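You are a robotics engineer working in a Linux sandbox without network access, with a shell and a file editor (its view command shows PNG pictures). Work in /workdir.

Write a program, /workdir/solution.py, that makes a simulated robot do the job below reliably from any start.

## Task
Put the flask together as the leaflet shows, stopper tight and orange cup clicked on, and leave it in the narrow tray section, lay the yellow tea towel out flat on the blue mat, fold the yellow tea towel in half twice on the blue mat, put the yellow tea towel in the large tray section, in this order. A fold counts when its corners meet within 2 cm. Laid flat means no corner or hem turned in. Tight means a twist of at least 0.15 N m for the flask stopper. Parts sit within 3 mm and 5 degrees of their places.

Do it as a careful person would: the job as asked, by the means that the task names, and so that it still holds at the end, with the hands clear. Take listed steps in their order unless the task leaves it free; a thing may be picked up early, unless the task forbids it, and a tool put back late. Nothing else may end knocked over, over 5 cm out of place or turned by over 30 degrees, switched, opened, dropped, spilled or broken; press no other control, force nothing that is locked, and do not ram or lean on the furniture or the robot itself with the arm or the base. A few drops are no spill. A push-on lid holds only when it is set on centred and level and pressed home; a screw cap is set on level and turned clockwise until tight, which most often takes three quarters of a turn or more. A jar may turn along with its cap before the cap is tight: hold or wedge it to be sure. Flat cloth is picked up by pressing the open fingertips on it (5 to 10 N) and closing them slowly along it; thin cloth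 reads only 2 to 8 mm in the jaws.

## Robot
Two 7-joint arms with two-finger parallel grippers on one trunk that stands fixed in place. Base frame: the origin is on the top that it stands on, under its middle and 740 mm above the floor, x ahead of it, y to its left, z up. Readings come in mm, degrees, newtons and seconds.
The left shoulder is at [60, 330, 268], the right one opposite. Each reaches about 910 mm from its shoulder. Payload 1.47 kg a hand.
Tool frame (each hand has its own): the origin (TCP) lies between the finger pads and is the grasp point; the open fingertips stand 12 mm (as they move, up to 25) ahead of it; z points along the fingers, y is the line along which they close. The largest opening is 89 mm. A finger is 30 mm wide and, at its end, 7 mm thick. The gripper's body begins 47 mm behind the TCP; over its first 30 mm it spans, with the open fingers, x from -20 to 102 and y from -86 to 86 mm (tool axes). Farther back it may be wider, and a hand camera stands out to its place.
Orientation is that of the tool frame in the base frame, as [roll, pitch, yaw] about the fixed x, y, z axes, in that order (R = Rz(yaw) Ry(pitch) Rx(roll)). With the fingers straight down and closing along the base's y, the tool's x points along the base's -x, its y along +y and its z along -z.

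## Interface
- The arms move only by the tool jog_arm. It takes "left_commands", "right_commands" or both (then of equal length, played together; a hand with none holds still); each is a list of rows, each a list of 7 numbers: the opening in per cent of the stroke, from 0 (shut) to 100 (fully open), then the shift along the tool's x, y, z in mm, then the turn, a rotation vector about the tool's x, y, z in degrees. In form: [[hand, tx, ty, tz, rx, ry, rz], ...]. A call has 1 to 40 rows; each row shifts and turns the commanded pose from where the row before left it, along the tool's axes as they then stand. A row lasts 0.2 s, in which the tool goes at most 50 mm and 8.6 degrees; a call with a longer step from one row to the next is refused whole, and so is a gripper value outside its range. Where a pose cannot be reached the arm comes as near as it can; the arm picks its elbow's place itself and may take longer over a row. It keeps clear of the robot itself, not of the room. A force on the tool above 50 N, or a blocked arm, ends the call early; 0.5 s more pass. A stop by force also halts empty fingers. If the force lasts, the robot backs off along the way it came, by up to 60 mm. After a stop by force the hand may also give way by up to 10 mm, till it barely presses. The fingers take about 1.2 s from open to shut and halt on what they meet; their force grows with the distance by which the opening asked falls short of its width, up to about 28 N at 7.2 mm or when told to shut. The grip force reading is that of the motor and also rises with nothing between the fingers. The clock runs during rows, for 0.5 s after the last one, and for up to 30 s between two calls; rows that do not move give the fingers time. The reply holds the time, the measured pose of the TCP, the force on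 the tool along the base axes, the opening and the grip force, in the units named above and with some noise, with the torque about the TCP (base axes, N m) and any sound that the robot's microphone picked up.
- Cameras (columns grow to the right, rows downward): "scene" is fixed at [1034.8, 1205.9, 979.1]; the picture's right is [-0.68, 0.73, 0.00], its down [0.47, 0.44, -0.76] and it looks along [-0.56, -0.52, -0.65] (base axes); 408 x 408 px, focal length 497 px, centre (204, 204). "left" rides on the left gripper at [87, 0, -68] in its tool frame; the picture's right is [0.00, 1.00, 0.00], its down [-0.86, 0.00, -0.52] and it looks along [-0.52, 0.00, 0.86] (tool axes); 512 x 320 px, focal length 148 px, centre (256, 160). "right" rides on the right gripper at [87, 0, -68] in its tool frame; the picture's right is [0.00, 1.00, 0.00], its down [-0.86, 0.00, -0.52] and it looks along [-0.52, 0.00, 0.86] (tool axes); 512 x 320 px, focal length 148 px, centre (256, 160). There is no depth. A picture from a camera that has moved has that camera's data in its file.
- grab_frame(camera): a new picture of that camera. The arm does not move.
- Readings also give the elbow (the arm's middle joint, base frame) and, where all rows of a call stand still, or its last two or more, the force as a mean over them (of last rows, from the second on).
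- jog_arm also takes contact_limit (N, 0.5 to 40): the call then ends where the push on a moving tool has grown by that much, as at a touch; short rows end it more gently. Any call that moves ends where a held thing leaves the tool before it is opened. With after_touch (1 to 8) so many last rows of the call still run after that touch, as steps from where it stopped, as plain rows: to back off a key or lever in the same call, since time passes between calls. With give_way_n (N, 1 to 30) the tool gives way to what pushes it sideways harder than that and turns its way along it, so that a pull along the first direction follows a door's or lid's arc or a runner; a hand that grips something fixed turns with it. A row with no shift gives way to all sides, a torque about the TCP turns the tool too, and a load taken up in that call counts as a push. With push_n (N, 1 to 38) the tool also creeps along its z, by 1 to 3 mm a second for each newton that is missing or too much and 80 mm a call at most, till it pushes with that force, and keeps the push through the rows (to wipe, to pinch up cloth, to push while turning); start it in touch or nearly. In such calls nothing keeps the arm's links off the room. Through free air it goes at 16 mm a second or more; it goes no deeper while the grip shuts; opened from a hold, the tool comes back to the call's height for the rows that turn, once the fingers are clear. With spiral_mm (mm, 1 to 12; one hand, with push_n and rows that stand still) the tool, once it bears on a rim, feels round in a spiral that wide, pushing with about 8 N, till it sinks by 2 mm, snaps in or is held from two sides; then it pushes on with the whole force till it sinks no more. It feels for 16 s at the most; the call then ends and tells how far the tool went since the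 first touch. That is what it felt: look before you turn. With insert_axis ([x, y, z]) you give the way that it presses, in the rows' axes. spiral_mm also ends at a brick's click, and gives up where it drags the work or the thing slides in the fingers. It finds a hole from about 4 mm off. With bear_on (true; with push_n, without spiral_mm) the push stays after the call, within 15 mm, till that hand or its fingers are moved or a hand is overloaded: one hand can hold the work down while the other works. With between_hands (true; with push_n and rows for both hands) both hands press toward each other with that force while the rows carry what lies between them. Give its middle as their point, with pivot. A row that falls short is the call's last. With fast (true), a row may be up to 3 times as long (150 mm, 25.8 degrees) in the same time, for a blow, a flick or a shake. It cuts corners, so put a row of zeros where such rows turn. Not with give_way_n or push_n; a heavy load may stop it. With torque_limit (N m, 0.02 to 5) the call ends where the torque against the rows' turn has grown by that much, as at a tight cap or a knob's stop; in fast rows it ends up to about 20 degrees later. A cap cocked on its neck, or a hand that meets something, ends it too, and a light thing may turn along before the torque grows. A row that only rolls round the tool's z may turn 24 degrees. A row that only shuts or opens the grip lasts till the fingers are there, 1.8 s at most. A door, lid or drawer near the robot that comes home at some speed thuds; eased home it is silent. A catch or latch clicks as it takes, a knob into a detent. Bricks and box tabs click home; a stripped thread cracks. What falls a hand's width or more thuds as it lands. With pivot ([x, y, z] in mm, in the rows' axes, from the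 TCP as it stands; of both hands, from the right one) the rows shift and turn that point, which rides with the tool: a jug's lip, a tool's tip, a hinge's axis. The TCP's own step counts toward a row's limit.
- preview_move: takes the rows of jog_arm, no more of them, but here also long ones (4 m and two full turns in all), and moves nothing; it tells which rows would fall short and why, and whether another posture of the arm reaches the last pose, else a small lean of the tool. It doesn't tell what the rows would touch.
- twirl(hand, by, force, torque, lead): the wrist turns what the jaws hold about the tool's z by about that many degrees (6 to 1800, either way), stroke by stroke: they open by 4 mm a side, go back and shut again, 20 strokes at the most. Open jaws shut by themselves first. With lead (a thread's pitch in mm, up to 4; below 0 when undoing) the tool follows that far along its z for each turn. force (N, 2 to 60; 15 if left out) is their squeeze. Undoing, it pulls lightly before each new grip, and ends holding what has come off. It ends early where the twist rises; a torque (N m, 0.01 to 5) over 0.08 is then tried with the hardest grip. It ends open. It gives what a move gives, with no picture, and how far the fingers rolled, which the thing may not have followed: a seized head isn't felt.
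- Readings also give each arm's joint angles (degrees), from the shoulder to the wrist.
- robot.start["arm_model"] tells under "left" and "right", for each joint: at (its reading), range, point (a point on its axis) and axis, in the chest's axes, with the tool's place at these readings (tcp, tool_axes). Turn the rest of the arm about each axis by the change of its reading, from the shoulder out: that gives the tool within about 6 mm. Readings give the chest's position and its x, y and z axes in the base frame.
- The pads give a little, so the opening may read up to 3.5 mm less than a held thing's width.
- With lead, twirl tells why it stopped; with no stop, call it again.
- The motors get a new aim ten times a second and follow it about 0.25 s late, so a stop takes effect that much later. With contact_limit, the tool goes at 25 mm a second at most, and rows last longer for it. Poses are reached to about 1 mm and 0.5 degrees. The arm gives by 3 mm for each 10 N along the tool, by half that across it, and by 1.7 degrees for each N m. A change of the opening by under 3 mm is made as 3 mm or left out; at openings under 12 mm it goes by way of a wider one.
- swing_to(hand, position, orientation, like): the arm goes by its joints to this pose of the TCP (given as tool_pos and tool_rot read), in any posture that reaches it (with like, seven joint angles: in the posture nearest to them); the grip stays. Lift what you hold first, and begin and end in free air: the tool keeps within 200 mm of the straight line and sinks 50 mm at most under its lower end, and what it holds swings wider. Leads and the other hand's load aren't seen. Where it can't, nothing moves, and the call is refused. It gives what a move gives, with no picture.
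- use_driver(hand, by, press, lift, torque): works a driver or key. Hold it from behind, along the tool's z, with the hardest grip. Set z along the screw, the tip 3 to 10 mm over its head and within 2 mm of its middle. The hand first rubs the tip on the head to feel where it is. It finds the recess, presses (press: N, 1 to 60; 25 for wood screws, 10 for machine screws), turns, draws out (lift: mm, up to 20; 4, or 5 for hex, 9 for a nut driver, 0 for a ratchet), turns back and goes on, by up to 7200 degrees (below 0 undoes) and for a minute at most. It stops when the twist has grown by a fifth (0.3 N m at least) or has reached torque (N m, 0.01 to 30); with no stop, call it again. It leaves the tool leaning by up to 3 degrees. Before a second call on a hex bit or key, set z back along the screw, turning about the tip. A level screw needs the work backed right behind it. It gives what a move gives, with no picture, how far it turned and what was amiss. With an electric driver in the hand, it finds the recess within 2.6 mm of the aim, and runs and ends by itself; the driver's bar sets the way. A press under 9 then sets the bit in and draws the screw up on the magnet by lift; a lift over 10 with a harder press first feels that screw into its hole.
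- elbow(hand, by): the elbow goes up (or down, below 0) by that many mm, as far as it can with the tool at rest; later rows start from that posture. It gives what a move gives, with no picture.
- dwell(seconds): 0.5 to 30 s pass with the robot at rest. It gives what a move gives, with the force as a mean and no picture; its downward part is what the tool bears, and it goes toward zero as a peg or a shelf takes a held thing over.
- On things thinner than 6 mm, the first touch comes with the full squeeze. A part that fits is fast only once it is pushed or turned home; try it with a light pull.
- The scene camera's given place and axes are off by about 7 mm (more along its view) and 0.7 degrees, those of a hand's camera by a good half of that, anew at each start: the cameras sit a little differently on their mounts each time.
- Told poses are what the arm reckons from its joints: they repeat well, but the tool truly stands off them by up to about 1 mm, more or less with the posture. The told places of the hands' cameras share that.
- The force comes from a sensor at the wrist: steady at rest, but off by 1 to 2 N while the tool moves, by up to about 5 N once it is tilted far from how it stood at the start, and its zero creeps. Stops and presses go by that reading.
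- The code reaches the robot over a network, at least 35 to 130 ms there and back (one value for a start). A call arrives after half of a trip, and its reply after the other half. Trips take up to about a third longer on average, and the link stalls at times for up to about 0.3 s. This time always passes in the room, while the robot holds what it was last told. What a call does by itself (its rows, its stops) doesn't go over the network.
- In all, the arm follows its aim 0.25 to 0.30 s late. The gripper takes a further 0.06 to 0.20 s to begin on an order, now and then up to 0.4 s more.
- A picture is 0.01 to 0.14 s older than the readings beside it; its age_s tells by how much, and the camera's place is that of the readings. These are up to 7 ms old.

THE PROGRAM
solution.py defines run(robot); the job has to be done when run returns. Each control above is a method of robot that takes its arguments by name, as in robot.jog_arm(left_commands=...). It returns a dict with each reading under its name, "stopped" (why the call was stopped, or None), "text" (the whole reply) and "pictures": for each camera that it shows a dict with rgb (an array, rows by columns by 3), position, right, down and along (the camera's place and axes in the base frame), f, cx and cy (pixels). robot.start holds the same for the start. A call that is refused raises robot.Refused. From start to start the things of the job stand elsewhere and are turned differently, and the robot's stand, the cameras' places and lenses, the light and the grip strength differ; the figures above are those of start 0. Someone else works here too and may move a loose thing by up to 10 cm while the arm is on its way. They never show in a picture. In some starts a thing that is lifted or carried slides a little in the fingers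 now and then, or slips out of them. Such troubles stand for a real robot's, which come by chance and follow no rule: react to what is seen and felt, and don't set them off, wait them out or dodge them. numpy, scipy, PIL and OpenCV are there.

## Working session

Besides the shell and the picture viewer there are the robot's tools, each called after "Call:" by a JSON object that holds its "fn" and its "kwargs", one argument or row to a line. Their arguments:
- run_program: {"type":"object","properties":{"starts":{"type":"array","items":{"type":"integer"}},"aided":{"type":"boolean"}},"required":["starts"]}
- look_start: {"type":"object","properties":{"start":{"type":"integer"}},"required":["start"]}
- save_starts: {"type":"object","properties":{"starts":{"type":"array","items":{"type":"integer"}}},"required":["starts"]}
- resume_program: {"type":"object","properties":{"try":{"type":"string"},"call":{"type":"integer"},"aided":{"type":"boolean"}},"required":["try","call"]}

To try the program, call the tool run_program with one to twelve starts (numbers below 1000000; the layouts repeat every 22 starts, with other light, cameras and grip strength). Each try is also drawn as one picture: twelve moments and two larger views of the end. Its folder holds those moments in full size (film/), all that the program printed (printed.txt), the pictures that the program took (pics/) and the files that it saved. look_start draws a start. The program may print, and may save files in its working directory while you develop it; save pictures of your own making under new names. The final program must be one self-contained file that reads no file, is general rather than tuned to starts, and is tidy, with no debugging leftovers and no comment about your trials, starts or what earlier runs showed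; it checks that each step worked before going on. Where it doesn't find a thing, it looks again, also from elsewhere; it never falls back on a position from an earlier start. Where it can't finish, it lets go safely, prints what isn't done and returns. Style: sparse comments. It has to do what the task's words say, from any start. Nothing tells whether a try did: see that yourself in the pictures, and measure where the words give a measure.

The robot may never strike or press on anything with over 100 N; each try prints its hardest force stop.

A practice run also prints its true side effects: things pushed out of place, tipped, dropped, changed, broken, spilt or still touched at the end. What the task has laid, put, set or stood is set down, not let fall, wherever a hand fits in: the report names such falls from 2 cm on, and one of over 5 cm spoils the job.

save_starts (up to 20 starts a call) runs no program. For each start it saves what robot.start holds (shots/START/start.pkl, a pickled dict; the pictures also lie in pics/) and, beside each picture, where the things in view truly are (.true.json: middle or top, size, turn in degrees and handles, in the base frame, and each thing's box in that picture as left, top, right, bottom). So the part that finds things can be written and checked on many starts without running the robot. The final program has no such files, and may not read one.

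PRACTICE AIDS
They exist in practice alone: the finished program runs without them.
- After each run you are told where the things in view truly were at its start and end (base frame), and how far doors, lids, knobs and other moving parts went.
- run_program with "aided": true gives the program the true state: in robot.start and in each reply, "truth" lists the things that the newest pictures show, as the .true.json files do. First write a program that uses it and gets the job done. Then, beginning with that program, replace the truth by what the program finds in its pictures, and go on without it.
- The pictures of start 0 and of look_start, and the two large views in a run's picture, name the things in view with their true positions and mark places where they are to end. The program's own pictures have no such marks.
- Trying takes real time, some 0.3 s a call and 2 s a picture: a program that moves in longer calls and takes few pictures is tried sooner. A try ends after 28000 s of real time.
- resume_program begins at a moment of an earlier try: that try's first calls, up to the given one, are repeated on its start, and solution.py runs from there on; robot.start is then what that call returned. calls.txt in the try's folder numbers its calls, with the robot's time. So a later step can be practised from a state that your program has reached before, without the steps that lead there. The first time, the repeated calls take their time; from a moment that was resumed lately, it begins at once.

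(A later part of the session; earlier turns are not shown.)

```bash
cd /workdir; cat src/e_cloth.py src/f_bench.py src/g_flask.py src/z_dev.py
```

```text
# ---------------------------------------------------------------- the towel in pictures

def is_cream(warm, red):
    return (warm > 0.1) & (red < 0.42 * warm + 0.03) & (red > -0.05)


def towel_mask(view, mat, z=3, grid=TABLE):
    colours, seen = view.sample(grid.points(z))
    warm, red = chroma(colours)
    yellow = morph(is_yellow(warm, red) & seen & (grid.xy[..., 1] < 925), cv2.MORPH_OPEN, 1)
    pale = is_cream(warm, red) | ((mat.outside(grid.xy) < -6) & (warm > 0) & (red > -0.05))
    near = morph(yellow, cv2.MORPH_DILATE, round(16 / grid.cell))
    mask = morph(morph(yellow, cv2.MORPH_CLOSE, round(9 / grid.cell)) | (pale & near & seen), cv2.MORPH_OPEN, 1)
    labels, count = ndimage.label(mask)
    if not count:
        return mask
    sizes = ndimage.sum(yellow, labels, range(1, count + 1))
    return ndimage.binary_fill_holes(labels == 1 + np.argmax(sizes))


class Shape:
    """The towel's silhouette on the table."""

    def __init__(self, view, mat):
        self.mask = towel_mask(view, mat)
        self.cells = TABLE.xy[self.mask]
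        self.outline = TABLE.outline(self.mask)
        if len(self.cells) < 500:
            raise Trouble('the towel is not in sight')
        self.centre = self.cells.mean(0)

    def inward(self, xy, radius=55):
        """The heading from a point of the outline into the cloth."""
        return heading(self.cells[np.linalg.norm(self.cells - xy, axis=1) < radius].mean(0) - xy)

    def corners(self, radius=36, sharpest=0.37):
        """Points of the outline with little cloth about them."""
        kernel = disc(round(radius / TABLE.cell)).astype(np.float32)
        cover = cv2.filter2D(self.mask.astype(np.float32), -1, kernel / kernel.sum(), borderType=cv2.BORDER_CONSTANT)
        cover = cover[tuple(np.round((self.outline - TABLE.low) / TABLE.cell).astype(int).T)]
        found = []
        for i in np.argsort(cover):
            if cover[i] < sharpest and all(dist(self.outline[i], xy) > 45 for xy in found):
                found.append(self.outline[i])
        return found

    def farthest(self, xy):
        return self.outline[np.argmax(np.linalg.norm(self.outline - xy, axis=1))]


# ---------------------------------------------------------------- the work place

PARK = at((330, -120), 300), down(50)
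LEFT_VIEWS = [((330, 600, 260), 90), ((350, 620, 260), 0), ((330, 600, 240), -90), ((345, 380, 360), 0)]
RIGHT_VIEWS = [((350, 130, 240), 90), ((350, 130, 300), 0), ((380, 100, 200), -70)]


class Bench:
    """The arms with their cameras, and where the mat and the tray are."""

    def __init__(self, robot):
        self.arms = Arms(robot)
        self.lens = {LEFT: Lens(), RIGHT: Lens(), "scene": Lens()}
        self.mat = self.tray = None

    def look(self, hand):
        return View(self.arms.picture(hand), self.lens[hand])

    def tour(self, hand, poses, shift=(0, 0, 0)):
        views = []
        for pos, yaw in poses:
            self.arms.rise(hand, 230 if self.arms.pos(hand)[0] > 200 else 330)
            self.arms.swing(hand, np.add(pos, shift), down(yaw))
            views.append(self.look(hand))
        return views

    def park(self):
        self.arms.rise(RIGHT, 170)
        self.arms.swing(RIGHT, *PARK)

    def survey(self):
        """Look the table over with both hands and true up their cameras; gives the left hand's views."""
        views = self.tour(LEFT, LEFT_VIEWS[:2])
        others = self.tour(RIGHT, RIGHT_VIEWS)
        self.park()
        views += self.tour(LEFT, LEFT_VIEWS[2:])
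        close = self.tour(LEFT, [((400, 400, 180), 130)])
        balance(views)
        balance(others)
        self.mat = calibrate(views + close, rough_mat(views), learn_mat=True)
        calibrate(others, self.mat, learn_mat=False)
        self.tray = find_tray(views)
        return views


# ---------------------------------------------------------------- the flask

HOLD_HEADING, HOLD_HEIGHT = 100.0, 65.0
WORK_YAW = HOLD_HEADING - 180


class FlaskWork:
    """The left hand builds the flask on a free spot while the right hand holds its body."""

    def __init__(self, bench, views):
        self.bench, self.arms = bench, bench.arms
        self.places = find_parts(views, PARTS)
        self.spot = self.free_spot(TABLE.xy[towel_mask(views[-1], bench.mat)])
        self.foot = 1.0 if bench.mat.outside(self.spot) < 25 else 0.0
        self.neck = self.spot
        self.in_hand = np.zeros(3)

    def free_spot(self, towel):
        things = np.vstack([towel[::7], *self.places.values()])
        low = self.bench.mat.centre[1] - self.bench.mat.size[1] / 2

        def room(xy):
            hand = xy - np.outer(np.arange(0, 200, 20), direction(HOLD_HEADING))
            return min(np.linalg.norm(things[:, None] - hand, axis=2).min(), 120) - 0.2 * dist(xy, (435, low + 140))

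        return max((np.array([x, y]) for x in (420, 435, 470) for y in np.arange(low + 90, 300, 15)), key=room)

    def inspect(self, part, near, top):
        """Two pictures half a turn apart give a top's middle in line with the tool; None if it is not there."""
        arms, found = self.arms, []
        outward = arms.outward(LEFT, near)
        now = wrap(heading(arms.rot(LEFT)[:, 0]) - arms.outward(LEFT, arms.pos(LEFT)))
        for side in (90, -90) if now > 0 else (-90, 90):
            if found:
                arms.settle(LEFT, at(near, top + 90), down(outward + side))
            else:
                arms.travel(LEFT, at(near, top + 90), down(outward + side), over=225)
            found.append(find_top(self.bench.look(LEFT), part, near, top))
            if found[-1] is None:
                return None
        tr(part)
        return np.mean(found, axis=0) if dist(*found) < 12 else None

    def locate(self, part):
        for attempt in range(4):
            if part in self.places:
                xy = self.inspect(part, self.places[part], part.height)
                if xy is not None:
                    self.places[part] = xy
                    return xy
            views = self.bench.tour(LEFT, LEFT_VIEWS, shift=(25 * attempt, -30 * attempt, 0))
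            missing = [p for p in PARTS if p in self.places or p is part]
            self.places = find_parts(views, missing, [(self.spot, 45)])
        raise Trouble(f'the {part.name} was not found')

    def grasp_yaw(self, part, xy, opening):
        """The turn of the hand that leaves its fingers most room."""
        def room(yaw):
            tips = np.array([xy + direction(yaw + 90) * side * (opening / 2 + out) + direction(yaw) * along
                             for side in (-1, 1) for out in (0, 12) for along in (-15, 0, 15)])
            gaps = [np.linalg.norm(tips - place, axis=1).min() - other.width / 2
                    for other, place in self.places.items() if other is not part]
            return min(14, self.bench.tray.outside(tips).min(), *gaps) - 0.02 * abs(yaw)
        return 0 if part is BODY else max(range(-80, 101, 10), key=room)

    def holds(self, part):
        return abs(self.arms.width(LEFT) - part.width + 1) < 4

    def grasp(self, part, top, yaw, opening):
        arms = self.arms
        arms.grip[LEFT] = arms.percent(opening)
        level = top[2] - part.depth + fingers(part.width)
        arms.settle(LEFT, at(top, top[2] + 40), down(yaw))
        if not arms.feel(LEFT, level, 4) and arms.settle(LEFT, at(top, level)):
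            arms.set_grip({LEFT: 0})
            if self.holds(part):
                self.in_hand = arms.rot(LEFT).T @ (top - arms.pos(LEFT)) * (1, 0, 1)
                return True
            arms.set_grip({LEFT: opening})
        arms.rise(LEFT, top[2] + 90)
        return False

    def pick(self, part):
        for _ in range(4):
            xy = self.locate(part)
            opening = min(part.width + 24, 89)
            if self.grasp(part, at(xy, part.height), self.grasp_yaw(part, xy, opening), opening):
                return
        raise Trouble(f'the {part.name} could not be gripped')

    def carry(self, part, top, yaw):
        """Bring the held part's top to a place, over the other things; tell whether it is still held."""
        arms, rot = self.arms, down(yaw)
        goal = top - rot @ self.in_hand
        over = max(goal[2], 75 + part.height + self.in_hand[2])
        for pos, turned in ((at(arms.pos(LEFT), over), None), (at(goal, over), rot)):
            arms.go(LEFT, pos, turned, step=35, around=True)
            if not self.holds(part):
                return False
        arms.tidy(LEFT)
        arms.settle(LEFT, goal, rot)
        return self.holds(part)

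    def top_held(self):
        return self.arms.pos(LEFT)[2] - self.in_hand[2]

    def let_go(self, part):
        self.arms.set_grip({LEFT: min(part.width + 20, 89)})
        self.arms.go(LEFT, at(self.arms.pos(LEFT), self.top_held() + 45), step=25)

    def stand(self, part, xy, floor, yaw):
        """Carry the held part to a place and stand it there."""
        if not self.carry(part, at(xy, floor + part.height + 40), yaw):
            return False
        self.arms.feel(LEFT, floor + part.height + self.in_hand[2] - 6, 4)
        log('stand', part.name, self.top_held() - part.height - floor)
        held = self.holds(part)
        self.let_go(part)
        return held

    def hold_pose(self, back, z):
        along = at(direction(HOLD_HEADING), 0)
        return at(self.spot, z) - along * back, frame(along, UP)

    def set_up(self):
        """Stand the body on the work spot and take it in the right hand."""
        arms = self.arms
        for _ in range(3):
            self.pick(BODY)
            if not arms.swing(RIGHT, *self.hold_pose(200, 210)):
                raise Trouble('the right hand cannot turn to the flask')
            if self.stand(BODY, self.spot, self.foot, WORK_YAW):
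                self.places[BODY] = self.spot
                self.spot = self.locate(BODY)
                break
        del self.places[BODY]
        arms.go(RIGHT, *self.hold_pose(75, HOLD_HEIGHT), step=30)
        arms.settle(RIGHT, *self.hold_pose(6, HOLD_HEIGHT), step=15, contact_limit=5)
        arms.set_grip({RIGHT: 0})
        if abs(arms.width(RIGHT) - BODY.width) > 5:
            raise Trouble('the right hand missed the flask')
        self.neck = self.inspect(BODY, self.spot, self.foot + BODY.height)
        if self.neck is None:
            raise Trouble('the neck of the flask was not found')

    def set_on(self, part, stack):
        """Fetch a part and lower it onto the flask, whose top is at `stack`."""
        arms = self.arms
        for _ in range(4):
            self.pick(part)
            if self.carry(part, at(self.neck, self.foot + stack + part.height + 12), WORK_YAW):
                break
        else:
            raise Trouble(f'the {part.name} keeps slipping away')
        del self.places[part]
        goal = self.foot + part.set_on
        level = goal + self.in_hand[2] - (0 if part is STRAINER else 4)
        for _ in range(3):
            touched = arms.feel(LEFT, level)
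            log('set on', part.name, touched, self.top_held() - goal); tr(part)
            if self.top_held() < goal + 6:
                return
            arms.push(LEFT, 9, spiral_mm=5)
        raise Trouble(f'the {part.name} does not go on')

    def press(self, part, force):
        """Press on the flask's top with the shut fingertips; tell whether the part is home."""
        arms = self.arms
        arms.grip[LEFT] = 0
        arms.settle(LEFT, at(self.neck, self.foot + part.set_on + 45), down(WORK_YAW))
        arms.set_grip({LEFT: 0})
        arms.feel(LEFT, self.foot + part.home + 18, 2)
        if force:
            arms.push(LEFT, force)
        top = arms.tips(LEFT) - self.foot
        log('press', part.name, top, top - part.home); tr(part)
        arms.rise(LEFT, self.foot + part.home + 60)
        return abs(top - part.home) < 3

    def screw(self):
        arms = self.arms
        arms.push(LEFT, 8)
        for _ in range(3):
            arms.call('twirl', hand=LEFT, by=1000, force=28, torque=0.3, lead=3)
            log(arms.state['text'][-600:]); tr(STOPPER)
            if 'twist' in arms.state['text']:
                break
        arms.grip[LEFT] = arms.percent(arms.width(LEFT))
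        arms.set_grip({LEFT: 0})
        arms.jog({LEFT: [[0, 0, 0, 0, 0, 0, 3]] * 10}, torque_limit=0.3)
        log('moment', arms.state['left_moment']); tr(STOPPER)

    def stow(self):
        arms, bench = self.arms, self.bench
        if not self.grasp(FLASK, at(self.neck, self.foot + FLASK.height), WORK_YAW, 82):
            raise Trouble('the flask could not be gripped')
        arms.set_grip({RIGHT: 89})
        arms.go(RIGHT, *self.hold_pose(75, HOLD_HEIGHT), step=30)
        arms.go(RIGHT, *self.hold_pose(200, 210))
        self.stand(FLASK, bench.tray.world((NARROW_AT, 0)), TRAY_FLOOR, 0)
        arms.rise(LEFT, 260)
        arms.swing(RIGHT, *PARK)
        bench.look(LEFT)
        for part in PARTS: tr(part)

    def run(self):
        self.set_up()
        stack = BODY.height
        for part in STRAINER, STOPPER, WHITE_CUP, ORANGE_CUP:
            self.set_on(part, stack)
            if part is STOPPER:
                self.screw()
            if part is ORANGE_CUP:
                self.arms.push(LEFT, 14)
            self.let_go(part)
            self.press(part, 26 if part is ORANGE_CUP else 0)
            stack = part.home
        self.stow()

# ---- dev only
import time, pickle
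T0 = time.time()
import os
LOG = open('trace.txt', 'a')
START = int(os.getcwd().split('start')[-1].split('_')[0]) if 'start' in os.getcwd() else 0
def log(*a):
    print(*a, file=LOG, flush=True)
def load_chains():
    s = pickle.load(open('/workdir/shots/1/start.pkl', 'rb'))
    return {h: Chain(s['arm_model'][h], np.array(s['chest position'])) for h in (LEFT, RIGHT)}
NCALL = [0]
def trace(arms, name, args):
    s = arms.state
    hands = [h for h in (LEFT, RIGHT) if h + '_commands' in args or args.get('hand') == h] or [LEFT, RIGHT]
    known = ('t:', 'left_', 'right_', 'chest', 'left joints allow', 'right joints allow', 'stops so far', 'hardest press', 'the left forearm leant XX')
    extra = [l for l in s['text'].split('\n') if not l.startswith(known)]
    opts = {k: v for k, v in args.items() if not k.endswith('_commands') and k not in ('hand', 'position', 'orientation', 'like')}
    line = '  [%.1f|%.0f] %s %s' % (s['t'], time.time() - T0, name, opts or '')
    for h in hands:
        line += ' %s p%s r%s F%s M%s w%.1f g%.0f q%s' % (h[0].upper(), s[h + '_tool_pos'], [round(v) for v in s[h + '_tool_rot']], s[h + '_force'], s[h + '_moment'][2], s[h + '_grip_width'], s[h + '_grasp_force'], [round(v) for v in s[h + '_joint angles']])
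    log(line.replace(', ', ','), [e[:150] for e in extra] or '')

TRUTH = {}
NPIC = [0]
def record(arms, camera, reply, tag=''):
    seen = {t['name']: t for t in reply.get('truth', [])}
    TRUTH.update(seen)
    arms.truth = TRUTH
    os.makedirs('data', exist_ok=True)
    NPIC[0] += 1
    keep = {k: v for k, v in reply.items() if k not in ('pictures', 'text', 'truth')}
    pickle.dump(dict(camera=camera, picture=reply['pictures'][camera], truth=dict(TRUTH), seen=list(seen), state=keep), open('data/%03d.pkl' % NPIC[0], 'wb'))
    log('  PIC', NPIC[0], camera)
TNAME = {'strainer': 'tea strainer', 'stopper': 'flask stopper', 'flask': 'orange cup'}
def tr(part):
    t = TRUTH.get(TNAME.get(part.name, part.name))
    if t: log('   TRUTH', part.name, t['centre'], t['tilt'], t['yaw'], t['foot_top_z'])
def tw():
    t = TRUTH.get('yellow tea towel')
    if t: log('   TOWEL', [[int(v) for v in c] for c in t['own_corners']], t['lies_open'], t['top_z'])
def near_corner(xy):
    t = TRUTH.get('yellow tea towel')
    if not t: return None
    d = [dist(c[:2], xy) for c in t['own_corners']]
    return 'c%d@%d' % (np.argmin(d), min(d))

def restore(bench, run):
    """Calibration of an earlier try, for resumed runs."""
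    cache = f'/workdir/runs/{run}/bench.pkl'
    if not os.path.exists(cache):
        ds = [pickle.load(open(f'/workdir/runs/{run}/data/{k:03d}.pkl', 'rb')) for k in range(1, 9)]
        vs = [View(d['picture'], bench.lens[d['camera']]) for d in ds]
        views, others = vs[:2] + vs[5:7], vs[2:5]
        balance(views); balance(others)
        mat = calibrate(views + vs[7:], rough_mat(views), True)
        calibrate(others, mat, False)
        tray = find_tray(views)
        pickle.dump(({h: (l.mount, l.gain) for h, l in bench.lens.items()}, (mat.centre, mat.size, mat.yaw), (tray.centre, tray.size, tray.yaw)), open(cache, 'wb'))
    lens, mat, tray = pickle.load(open(cache, 'rb'))
    for h, (m, g) in lens.items():
        bench.lens[h].mount, bench.lens[h].gain = m, g
    bench.mat, bench.tray = Box(*mat), Box(*tray)

def claim():
    """A running number, so that calls made together can try different things."""
    n = 0
    while True:
        try:
            os.mkdir(f'/workdir/viz/claim{n}')
            log('VARIANT', n, time.strftime('%H:%M:%S'))
            return n
        except FileExistsError:
            n += 1
```

```bash
cd /workdir; cat src/y_lib.py src/y_fold2.py src/y_carry.py src/x21.py src/x7.py src/x8.py; cat mk.sh g.sh show.py
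```

```text
def reach(arms, hand, pos, yaw=90):
    """Fingers down, leaning about the closing axis if need be."""
    for lean in (0, 8, -8, 16, -16, 24, -24, 32, -32, 40, -40):
        rot = down(yaw, lean, yaw)
        tcp = np.asarray(pos, float) - rot[:, 2] * 25
        if arms.chain[hand].inverse(tcp, rot) is not None:
            return tcp, rot
    raise Trouble(f'the {hand} hand does not reach {np.round(pos)}')

def lead(arms, marks, span, mid, step=35, **options):
    ways = {h: [reach(arms, h, (x, mid + s * span / 2, z)) for x, z in marks] for h, s in ((LEFT, 1), (RIGHT, -1))}
    arms.move(ways, step, **options)

def outline(work, pos=None):
    shape = work.overview() if pos is None else work.see(LEFT, pos)
    box = Box.around(shape.outline)
    log('box', box.centre.round(), box.size.round(), round(box.yaw), round(len(shape.cells) * 4 / box.size.prod(), 3))
    box.shape = shape
    return box

def tip(pos, rot):
    return np.asarray(pos, float) - rot[:, 2] * 25, rot

def pinch_all(arms, poses, force=8, sweeps={}, rows=4):
    arms.move({h: [(p + UP * 20, r)] for h, (p, r) in poses.items()}, hold=1)
    arms.move({h: [(p, r)] for h, (p, r) in poses.items()}, step=5, contact_limit=4)
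    arms.jog({h: arms.still(h, 5) for h in poses}, push_n=force)
    cmds = {}
    for h, (p, r) in poses.items():
        g = arms.grip[h]
        step = r.T @ at(sweeps.get(h, (0, 0)), 0) / rows
        cmds[h] = [[g - (g - 7) * (i + 1) / rows, step[0], step[1], 0, 0, 0, 0] for i in range(rows)] + [[0] * 7]
        arms.grip[h] = 0.0
    arms.jog(cmds, push_n=force)
    log('pinch', [(arms.width(h), arms.pos(h)) for h in poses], arms.state['stopped'])

def corners():
    return np.array(TRUTH['yellow tea towel']['own_corners'])

def spread():
    c = corners()[:, :2]
    log('box spread', [round(dist(c[i], c[j])) for i in range(4) for j in range(i)])

def fold1(bench, work, edge=445, mid=None):
    arms = bench.arms
    box = outline(work)
    poses = {}
    for hand, side in ((LEFT, 1), (RIGHT, -1)):
        poses[hand] = reach(arms, hand, at(box.world((0, side * (box.size[1] / 2 - 22))), 6), 90 + box.yaw)
        arms.grip[hand] = arms.percent(44)
        arms.travel(hand, poses[hand][0] + UP * 80, poses[hand][1], over=110)
    pinch_all(arms, poses, 7, rows=3)
    span = dist(arms.pos(LEFT)[:2], arms.pos(RIGHT)[:2])
    lead(arms, [(box.centre[0], 145)], span, box.centre[1], step=25)
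    lead(arms, [(x + edge - 432, z) for x, z in [(470, 145), (455, 115), (400, 60), (340, 20), (297, 8)]], span + 4, mid, step=20)
    arms.set_grip({LEFT: 30, RIGHT: 30})
    arms.move({h: [(arms.pos(h) + (-15, 0, 8), None), (arms.pos(h) + (-25, 0, 90), None)] for h in (LEFT, RIGHT)}, 25)
    bench.park()

def across(box, at_y=0):
    local = box.local(box.shape.cells)
    band = local[np.abs(local[:, 1] - at_y) < 20, 0]
    return band.min(), band.max()

def fold2(bench, work, lean=20, depth=44, opening=56, shift=0, marks=None):
    arms = bench.arms
    box = outline(work)
    low, high = across(box)
    near = box.world((low + 16, 0))
    edge = box.world((high - 3, shift))
    n = box.axes[0]
    def rots(xy, lean_l=0, lean_r=lean):
        yaw = max(box.yaw + 180, arms.outward(LEFT, xy) + 193)
        return down(yaw, lean_l, 90), turn(at(box.axes[1], 0) * 3) @ down(box.yaw + 90, lean_r, box.yaw + 90)
    rl, rr = rots(near)
    poses = {LEFT: tip(at(near, 8), rl), RIGHT: tip(at(edge + n * (opening / 2 - depth), 10), rr)}
    arms.grip.update({LEFT: arms.percent(46), RIGHT: arms.percent(opening)})
    arms.travel(LEFT, poses[LEFT][0] + UP * 50, rl, over=110)
    arms.swing(RIGHT, poses[RIGHT][0] + (20, -130, 60), rr)
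    arms.go(RIGHT, poses[RIGHT][0] + UP * 50)
    pinch_all(arms, poses, 8, {RIGHT: -n * (opening - 6) / 2}, rows=6)
    start = {h: arms.pos(h) + 25 * arms.rot(h)[:, 2] for h in poses}
    def along(marks, step=20, **options):
        ways = {LEFT: [], RIGHT: []}
        for dx, dy, z, lean_l, lean_r in marks:
            a, b = (at(start[h][:2] + (dx, dy), z) for h in (LEFT, RIGHT))
            rl, rr = rots(a, lean_l, lean_r)
            ways[LEFT].append(tip(a, rl)); ways[RIGHT].append(tip(b + UP * 10, rr))
        for h in ways:
            for p, r in ways[h]:
                if arms.chain[h].inverse(p, r) is None: log('reach', h, p.round())
        arms.move(ways, step, **options)
    along([(0, 0, 30, 0, lean), (15, 0, 120, 0, lean), (30, 0, 215, 0, 25), (30, 30, 215, 0, 30)], hold=2)
    bench.look('scene'); tw(); spread()
    along(marks or [(25, 15, 185, 0, 28), (10, -45, 125, 0, 25), (0, -120, 55, 5, 25), (0, -175, 14, 10, 25)])
    bench.look('scene'); tw(); spread()
    arms.set_grip({LEFT: 36, RIGHT: 40})
    arms.move({h: [(arms.pos(h) + (0, -12, 10), None), (arms.pos(h) + (0, -20, 90), None)] for h in (LEFT, RIGHT)}, 25)
    arms.go(RIGHT, arms.pos(RIGHT) + (20, -120, 50))
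    bench.park()
    box = outline(work, (360, 220, 220)); spread()
    return box

class Pair:
    def __init__(self, arms, half=61, splay=7):
        self.arms, self.half, self.splay = arms, half, splay
    def rot(self, h, xy, lean, yaw=0):
        if h == RIGHT:
            return down(yaw, lean, 90)
        r = np.linalg.norm(np.asarray(xy)[:2] - self.arms.chain[LEFT].base)
        splay = float(np.clip((r - 255) / 4, 0, self.splay))
        return turn(at((0, -splay), 0)) @ down(max(180 + yaw, self.arms.outward(LEFT, xy) + 193), lean, 90)
    def along(self, marks, step=25, **options):
        arms = self.arms
        ways = {LEFT: [], RIGHT: []}
        for x, y, z, lean_l, lean_r in marks:
            for h, s in ((LEFT, -1), (RIGHT, 1)):
                p = np.array([x + s * self.half, y, z])
                ways[h].append(tip(p, self.rot(h, p, lean_r if h == RIGHT else lean_l)))
                if arms.chain[h].inverse(*ways[h][-1]) is None: log('reach', h, p.round())
        arms.move(ways, step, **options)
        log('box at', [(arms.pos(h) + 25 * arms.rot(h)[:, 2]).round() for h in ways], [arms.width(h) for h in ways])

def take_pair(bench, work, depth=44, opening=56):
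    arms = bench.arms
    box = outline(work)
    low, high = across(box, -box.size[1] / 2 + 30)
    local = box.local(box.shape.cells)
    def end_at(x):
        return local[np.abs(local[:, 0] - x) < 10, 1].min() + 3
    mid = (low + high) / 2
    pair = Pair(arms)
    xs = {LEFT: mid - 61, RIGHT: mid + 61}
    n = -box.axes[1]
    poses = {}
    for h in xs:
        xy = box.world((xs[h], end_at(xs[h]))) + n * (opening / 2 - depth)
        poses[h] = tip(at(xy, 8), pair.rot(h, xy, 3))
    arms.grip.update(dict.fromkeys(poses, arms.percent(opening)))
    arms.travel(LEFT, poses[LEFT][0] + UP * 50, poses[LEFT][1], over=110)
    arms.swing(RIGHT, poses[RIGHT][0] + (30, -130, 60), poses[RIGHT][1])
    arms.move({RIGHT: [(poses[RIGHT][0] + (8, -60, 50), None), (poses[RIGHT][0] + UP * 50, None)]})
    pinch_all(arms, poses, 8, dict.fromkeys(poses, -n * (opening - 6) / 2), rows=6)
    arms.move({h: [(arms.pos(h) + UP * 25, None)] for h in poses}, 15, hold=2)
    arms.aim = {h: (arms.pos(h), arms.rot(h)) for h in poses}
    return pair, (poses[LEFT][0][0] + poses[RIGHT][0][0]) / 2

def leave(bench, work):
    arms = bench.arms
    arms.move({h: [(at(arms.pos(h), 100), None)] for h in (LEFT, RIGHT)}, 25)
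    arms.go(RIGHT, arms.pos(RIGHT) + (20, -150, 50))
    bench.park()
    box = outline(work, (360, 220, 220)); spread()
    return box

def take_end(bench, work, side, across_at=0, depth=44, opening=56, tilt=4):
    arms = bench.arms
    box = outline(work, (360, 220, 220)); spread()
    local = box.local(box.shape.cells)
    low, high = across(box, side * 70)
    x = (low + high) / 2 + across_at
    end = (side * local[np.abs(local[:, 0] - x) < 12, 1]).max() - 3
    n = side * box.axes[1]
    xy = box.world((x, side * end)) + n * (opening / 2 - depth)
    pose = tip(at(xy, 10), down(box.yaw, -tilt, heading(n)))
    arms.grip[LEFT] = arms.percent(opening)
    arms.travel(LEFT, pose[0] + UP * 50, pose[1], over=110)
    pinch_all(arms, {LEFT: pose}, 8, {LEFT: -n * (opening - 6) / 2}, rows=6)
    arms.go(LEFT, arms.pos(LEFT) + UP * 25, step=15, hold=2)
    arms.aim[LEFT] = arms.pos(LEFT), arms.rot(LEFT)
    return box

def to_tray(bench, side, height=200, length=176):
    """side: +1 if the packet was taken by its +y end."""
    arms, tray = bench.arms, bench.tray
    x, y = arms.pos(LEFT)[:2]
    arms.move({LEFT: [tip((x, y - side * 60, 110), down(0)), tip((x, y - side * 130, height), down(0))]}, 20, hold=3)
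    bench.look('scene'); tw()
    def mark(x, z): return tip(at(tray.world((LARGE_AT + x, 0)), z), down(tray.yaw - 90 * side))
    arms.move({LEFT: [tip((380, 450, height + 50), down(0)), tip((350, 640, height + 50), down(-45 * side)), mark(-60, height + 50)]}, 20, hold=3)
    arms.move({LEFT: [mark(-105, height)]}, 10, hold=3)
    bench.look('scene'); tw()
    arms.move({LEFT: [mark(-95, length - 10), mark(-30, length - 65), mark(40, 50), mark(75, 20)]}, 20)
    bench.look("scene"); tw(); spread(); log("box w", arms.width(LEFT))
    arms.set_grip({LEFT: 60})
    arms.move({LEFT: [mark(75, 60), mark(0, 150)]})
    bench.look(LEFT); tw(); spread()

def drag_in(bench, high=62, step=15):
    arms, tray = bench.arms, bench.tray
    x, y = arms.pos(LEFT)[:2]
    side = 1 if tray.axes[1][1] > 0 else -1
    def mark(y, z): return tip(at(tray.world((LARGE_AT, side * y)), z), down(tray.yaw))
    arms.move({LEFT: [tip((x, y + 30, 20), down(0)), mark(-280, 20), mark(-190, 20)]}, 20)
    bench.look("scene"); tw(); spread(); log("box w", arms.width(LEFT))
    arms.move({LEFT: [mark(-150, high), mark(-80, high)]}, step)
    bench.look("scene"); tw(); spread(); log("box w", arms.width(LEFT))
    arms.move({LEFT: [mark(-30, 42), mark(40, 30), mark(72, 20)]}, step)
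    bench.look("scene"); tw(); spread(); log("box w", arms.width(LEFT))
    arms.set_grip({LEFT: 40})
    arms.move({LEFT: [mark(72, 60), mark(0, 150)]})
    bench.look(LEFT); tw(); spread()

def run(robot):
    bench = Bench(robot); arms = bench.arms
    restore(bench, '011_start2')
    work = TowelWork(bench)
    pair, x = take_pair(bench, work)
    pair.along([(x, 130, 120, 0, 0), (x, 70, 245, 0, 0), (x, 70, 190, 0, 0)], hold=1)
    bench.look(LEFT); bench.look(RIGHT); tw()
    end = np.sort(corners()[:, 1])[2:].mean()
    pair.along([(x, end - 190, 160, 0, 0), (x, end - 130, 115, 0, 0), (x, end - 70, 55, 0, 0), (x, end - 41, 16, 0, 0)], hold=1)
    bench.look(LEFT); bench.look(RIGHT); tw(); spread()
    arms.set_grip({LEFT: 40, RIGHT: 40})
    bench.look(RIGHT); tw(); spread()
    pair.along([(x, end - 30, 12, 0, 0), (x, end + 30, 12, 0, 8)], step=10)
    bench.look(RIGHT); tw(); spread()
    leave(bench, work)

def run(robot):
    bench = Bench(robot)
    try:
        bench.survey()
        TowelWork(bench).run()
    except Trouble as why:
        print(why)

def reach(arms, hand, pos, yaw=90):
    """Fingers down, leaning about the closing axis if need be."""
    for lean in (0, 8, -8, 16, -16, 24, -24, 32, -32, 40, -40):
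        rot = down(yaw, lean, yaw)
        tcp = np.asarray(pos, float) - rot[:, 2] * 25
        if arms.chain[hand].inverse(tcp, rot) is not None:
            return tcp, rot
    raise Trouble(f'the {hand} hand does not reach {np.round(pos)}')

def pinch(arms, hand, xy, yaw, opening, force, rows):
    arms.grip[hand] = arms.percent(opening)
    arms.travel(hand, *reach(arms, hand, at(xy, 90), yaw), over=110)
    arms.go(hand, *reach(arms, hand, at(xy, 30), yaw), hold=2)
    arms.go(hand, *reach(arms, hand, at(xy, 6), yaw), step=5, contact_limit=4)
    arms.push(hand, force)
    g = arms.grip[hand]
    arms.grip[hand] = 0
    t = arms.state['t']
    arms.jog({hand: [[g * (1 - (i + 1) / rows), 0, 0, 0, 0, 0, 0] for i in range(rows)]}, push_n=force)
    log('pinch', hand, np.round(xy), round(yaw), opening, force, rows, 'width', arms.width(hand), near_corner(xy), round(arms.state['t'] - t, 1))
    return arms.width(hand) > 0.5

def lead(arms, marks, span, mid, step=35, **options):
    ways = {h: [reach(arms, h, (x, mid + s * span / 2, z)) for x, z in marks] for h, s in ((LEFT, 1), (RIGHT, -1))}
    arms.move(ways, step, **options)

def run(robot):
    bench = Bench(robot); arms = bench.arms
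    restore(bench, '011_start2')
    opening, inx, force, rows = [(30, 18, 7, 4), (40, 22, 7, 4), (24, 15, 9, 4), (40, 12, 7, 8)][claim() % 4]
    work = TowelWork(bench)
    mid = 335
    for way in (-1, 1, 1, 1):
        shape = work.overview()
        box = Box.around(shape.outline)
        log('box', box.centre.round(), box.size.round(), round(box.yaw), round(len(shape.cells) * 4 / box.size.prod(), 3))
        for hand, side in ((LEFT, 1), (RIGHT, -1)):
            corner = shape.farthest(shape.centre - 1000 * unit((way, side)))
            for k in range(4):
                xy = corner - np.array([way * (inx + 6 * k), side * (17 + 3 * k)]) @ box.axes
                if pinch(arms, hand, xy, 90 + box.yaw, opening + 8 * k, force, rows):
                    break
                arms.rise(hand, 70)
        bench.look(LEFT); bench.look(RIGHT); tw()
        span = dist(arms.pos(LEFT)[:2], arms.pos(RIGHT)[:2]) - 10
        arms.move({h: [(at(arms.pos(h), 100), None)] for h in (LEFT, RIGHT)})
        lead(arms, [(400, 300)], span, mid, hold=1)
        arms.move({h: [(arms.aim[h][0] + (0, s * 25, 0), None)] for h, s in ((LEFT, 1), (RIGHT, -1))}, step=4, contact_limit=2)
        span = arms.pos(LEFT)[1] - arms.pos(RIGHT)[1] - 4
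        log('span', span, arms.width(LEFT), arms.width(RIGHT))
        lead(arms, [(540, 300)], span, mid, hold=3)
        bench.look('scene')
        lead(arms, [(540, 200), (450, 130), (300, 50), (220, 20), (180, 14)], span, mid, step=25)
        arms.set_grip({LEFT: 40, RIGHT: 40})
        arms.move({h: [(arms.pos(h) + (-10, 0, 25), None), (arms.pos(h) + (-10, 0, 90), None)] for h in (LEFT, RIGHT)})
        bench.park()
    shape = work.overview()
    box = Box.around(shape.outline)
    log('box', box.centre.round(), box.size.round(), round(box.yaw), round(len(shape.cells) * 4 / box.size.prod(), 3))
#!/bin/bash
# usage: mk.sh files...   (dev build)
cd /workdir/src; cat a_head.py b_motion.py c_view.py d_things.py e_cloth.py f_bench.py g_flask.py $(ls h_towel.py 2>/dev/null) z_dev.py "$@" > ../solution.py
rm -rf /workdir/viz/claim*; cd ..; python3 -c "import solution"; rm -f trace.txt
#!/bin/bash
for r in "$@"; do for d in runs/${r}*; do echo "== $d"; grep -E '^(pinch|length|span|flaps|box|reach|VARIANT)|TOWEL' $d/trace.txt | cut -c1-220 | sed 's/array//g; s/  */ /g'; grep -oE "\['[^]]*(reach|stopped|force)[^]]*" $d/trace.txt | cut -c1-200; done; done
import sys
from dev import *
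from mont import montage
# usage: show.py W COLS run:k[:x0,y0,x1,y1] ...
ims=[]
for a in sys.argv[3:]:
    p=a.split(':'); 
    for k in p[1].split(','):
        d=load(p[0],int(k)); im=d['picture']['rgb'][...,::-1]
        if len(p)>2: x0,y0,x1,y1=map(int,p[2].split(',')); im=im[y0:y1,x0:x1]
        elif d['camera']=='scene': im=im[110:300,20:300]
        else: im=im[:200,110:410]
        ims.append(np.ascontiguousarray(im))
montage(ims,'viz/m.png',int(sys.argv[1]),int(sys.argv[2]))
```

```bash
cd /workdir; cat src/h_towel.py; cat dev.py; cat src/x22.py; cat src/x6.py; ls runs; cat last.sh
```

```text
# ---------------------------------------------------------------- the towel

INSET = 22          # from a corner to the middle of its pinch
LOW = 32            # TCP height at which a pinched corner lies just over the table


class TowelWork:
    def __init__(self, bench):
        self.bench, self.arms, self.mat = bench, bench.arms, bench.mat
        self.middle = float(np.clip(330, self.mat.centre[1] - 35, self.mat.centre[1] + 35))
        self.flip = {}

    def see(self, hand, pos, yaw=0):
        self.arms.travel(hand, np.array(pos, float), down(yaw), over=130)
        shape = Shape(self.bench.look(hand), self.mat)
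        tw()
        return shape

    def overview(self):
        return self.see(LEFT, (345, self.middle, 330))

    def pose(self, hand, xy, z, into):
        """The pose of a hand whose corner opens toward the heading `into`."""
        return at(xy, z), self.arms.upright(hand, at(xy, z), into + self.flip[hand])

    def holds(self, hand):
        return self.arms.width(hand) > 0.5

    def pinch(self, spots, later=None):
        """Pinch up cloth; spots gives a (point, heading into the cloth) for each hand."""
        arms = self.arms
        for hand, (xy, into) in spots.items():
            outward = arms.outward(hand, xy)
            self.flip[hand] = min((0, 180), key=lambda f: max(abs(wrap(into + f - outward)),
                                                              abs(wrap(later[hand] + f - outward)) if later else 0))
            arms.grip[hand] = arms.percent(32)
            arms.travel(hand, *self.pose(hand, xy, 130, into), over=130)
        arms.move({h: [self.pose(h, xy, 75, into)] for h, (xy, into) in spots.items()})
        for hand, (xy, into) in spots.items():
            arms.go(hand, *self.pose(hand, xy, 33, into), step=5, contact_limit=4)
        arms.jog({h: arms.still(h, 4) for h in spots}, push_n=7)
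        half = arms.percent(16)
        arms.grip.update(dict.fromkeys(spots, 0.0))
        arms.jog({h: [[half, 0, 0, 0, 0, 0, 0]] + arms.still(h, 2) for h in spots}, push_n=7)
        log('pinch', {h: (np.round(xy), round(into), arms.width(h), near_corner(xy)) for h, (xy, into) in spots.items()})
        return all(self.holds(h) for h in spots)

    def spot(self, shape, corner):
        into = shape.inward(corner)
        return corner + INSET * direction(into), into

    def release(self, *hands):
        arms = self.arms
        arms.set_grip(dict.fromkeys(hands, 36))
        arms.move({h: [(at(arms.pos(h), 130), None)] for h in hands})

    def lead(self, ways, step=35, **options):
        """Lead the held corners through lists of (point, height, heading into the cloth)."""
        done = self.arms.move({h: [self.pose(h, *mark) for mark in way] for h, way in ways.items()}, step, **options)
        for hand in ways:
            self.arms.tidy(hand)
        return done

    def string_out(self):
        """Hang the towel from the left hand, then draw it out across the mat."""
        arms = self.arms
        start, end = np.array([465, self.middle - 290]), np.array([215, self.middle + 210])
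        into = heading(start - end)
        here = arms.pos(LEFT)[:2]
        arms.rise(LEFT, 120)
        arms.swing(LEFT, *self.pose(LEFT, (400, np.clip(here[1], 200, 450)), 490, into))
        marks = [(0, 490), (0.25, 430), (0.7, 170), (0.9, 60), (1, 45)]
        self.lead({LEFT: [(start + (end - start) * s, z, into) for s, z in marks]})
        return self.holds(LEFT)

    def pair(self, x, z, span, into):
        return {LEFT: ((x, self.middle + span / 2), z, into[0]), RIGHT: ((x, self.middle - span / 2), z, into[1])}

    def lead_pair(self, marks, span, into, **options):
        poses = [self.pair(x, z, span, into) for x, z in marks]
        return self.lead({h: [pose[h] for pose in poses] for h in (LEFT, RIGHT)}, **options)

    def stretch(self, x, z, into, most):
        """Lift both held corners and draw them apart until the cloth is taut; gives the span."""
        arms = self.arms
        span = dist(arms.pos(LEFT)[:2], arms.pos(RIGHT)[:2]) - 15
        arms.move({h: [(at(arms.pos(h), 100), None)] for h in (LEFT, RIGHT)})
        self.lead_pair([(x, z)], span, into, hold=1)
        arms.move({h: [(self.pair(x, z, most, into)[h][0] + (z,), None)] for h in (LEFT, RIGHT)}, step=4, contact_limit=3)
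        span = arms.pos(LEFT)[1] - arms.pos(RIGHT)[1] - 2
        log('span', span, arms.state['stopped'], arms.width(LEFT), arms.width(RIGHT))
        return span

    def lay(self, span, way):
        """Lay the hanging towel down while the hands go away from the robot (way 1) or toward it (-1)."""
        into = (-90 - 45 * way, 90 + 45 * way)
        marks = [(-170, 300), (-110, 270), (40, 120), (105, 45), (128, LOW)]
        self.lead_pair([(312 + way * x, z) for x, z in marks], span, into)

    def run(self):
        arms, bench = self.arms, self.bench
        shape = self.overview()
        corner = shape.farthest(shape.centre)
        for _ in range(3):
            if self.pinch({LEFT: self.spot(shape, corner)}, {LEFT: -70}) and self.string_out():
                shape = self.see(RIGHT, (350, self.middle - 190, 280))
                corner = shape.farthest(arms.pos(LEFT)[:2])
                log('length', dist(corner, arms.pos(LEFT)[:2]))
                if dist(corner, arms.pos(LEFT)[:2]) > 400 and self.pinch({RIGHT: self.spot(shape, corner)}, {RIGHT: 90}):
                    break
            self.release(LEFT, RIGHT)
            bench.park()
            shape = self.overview()
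            corner = shape.farthest(arms.pos(LEFT)[:2] + (0, 300))
        span = self.stretch(470, 290, (-90, 90), 500)
        bench.look('scene')
        self.lead_pair([(480, 250), (420, 220), (280, 80), (220, 40)], span, (-90, 90))
        self.release(RIGHT)
        shape = self.see(RIGHT, (370, self.middle - 150, 280))
        held = arms.pos(LEFT)[:2]
        corners = [c for c in shape.corners() if c[0] > held[0] + 110]
        log('flaps', [(c, round(dist(c, held)), near_corner(c)) for c in corners])
        corner = min(corners, key=lambda c: abs(dist(c, held) - 380))
        self.pinch({RIGHT: self.spot(shape, corner)}, {RIGHT: 135})
        span = self.stretch(300, 320, (-135, 135), 410)
        bench.look('scene')
        self.lay(span, 1)
        self.release(LEFT, RIGHT)
        bench.park()
        for way in (-1, 1):
            shape = self.overview()
            box = Box.around(shape.outline)
            log('box', box.centre.round(), box.size.round(), round(box.yaw), round(len(shape.cells) * 4 / box.size.prod(), 3))
            spots = {h: self.spot(shape, shape.farthest(shape.centre - 1000 * unit((way, side)))) for h, side in ((LEFT, 1), (RIGHT, -1))}
            self.pinch(spots, {LEFT: -90 - 45 * way, RIGHT: 90 + 45 * way})
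            span = self.stretch(312, 320, (-90 - 45 * way, 90 + 45 * way), 410)
            self.lay(span, way)
            self.release(LEFT, RIGHT)
            bench.park()
        shape = self.overview()
        box = Box.around(shape.outline)
        log('box', box.centre.round(), box.size.round(), round(box.yaw), round(len(shape.cells) * 4 / box.size.prod(), 3))
import pickle,sys,numpy as np,cv2,glob,os,time
def log(*a):
    if VERBOSE[0]: print(*a)
VERBOSE=[True]
for f in ['a_head','b_motion','c_view','d_things','e_cloth']:
    if os.path.exists(f'/workdir/src/{f}.py'): exec(compile(open(f'/workdir/src/{f}.py').read(),f,'exec'))
def load(run,k): return pickle.load(open(f'/workdir/runs/{run}/data/{k:03d}.pkl','rb'))
def top_image(v,grid=None,z=0):
    c,seen=v.sample((grid or TABLE).points(z)); c=np.clip(c,0,255)*np.where(seen,1,0.3)[...,None]
    return np.ascontiguousarray(c.astype(np.uint8)[::-1,::-1,::-1])

def trial(bench, work, y, tilt, depth, force, rows=6):
    arms = bench.arms
    opening = depth + 14
    arms.grip[LEFT] = arms.percent(opening)
    arms.travel(LEFT, np.array([420, y, 130.]), down(-90), over=110)
    shape = Shape(bench.look(LEFT), bench.mat)
    edge = shape.cells[np.abs(shape.cells[:, 1] - y) < 12, 0].max() - 3
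    xy = np.array([edge + opening / 2 - depth, y])
    pose = tip(at(xy, 8), down(-90, -tilt, 0))
    pinch_all(arms, {LEFT: pose}, force, {LEFT: np.array([-(opening - 6) / 2, 0])}, rows=rows)
    p = arms.pos(LEFT)
    arms.go(LEFT, p + UP * 45, step=15, hold=2)
    bench.look(LEFT)
    log('box trial', y, tilt, depth, force, edge, arms.width(LEFT))
    arms.go(LEFT, p + (depth - 10, 0, 6), step=15)
    arms.set_grip({LEFT: opening})

def run(robot):
    bench = Bench(robot); arms = bench.arms
    restore(bench, '011_start2')
    work = TowelWork(bench)
    tilt, depth, force = [(1, 44, 8), (3, 44, 8), (6, 44, 8), (2.5, 62, 8), (3, 44, 16)][claim()]
    for y in (140, 500, 320, 230, 410):
        trial(bench, work, y, tilt, depth, force)

def run(robot):
    bench = Bench(robot)
    try:
        FlaskWork(bench, bench.survey()).run()
    except Trouble as why:
        print(why)
002_start1
004_start1
005_start1
006_start1
006_start2
006_start3
006_start4
007_start4
008_start2
008_start7
009_start0
009_start1
009_start10
009_start11
009_start2
009_start3
009_start4
009_start5
009_start6
009_start7
009_start8
009_start9
010_start1
010_start4
010_start7
011_start0
011_start2
011_start4
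011_start5
012_start2
013_start2
014_start2
015_start2
016_start2
017_start2
018_start2
019_start2
020_start2
021_start2
022_start2
023_start2
024_start2
025_start2
026_start2
027_start2
028_start2
029_start2
030_start2
031_start2
032_start2
033_start2
034_start2
#!/bin/bash
ls -d /workdir/runs/*/ | sort -V | tail -${1:-1}
```

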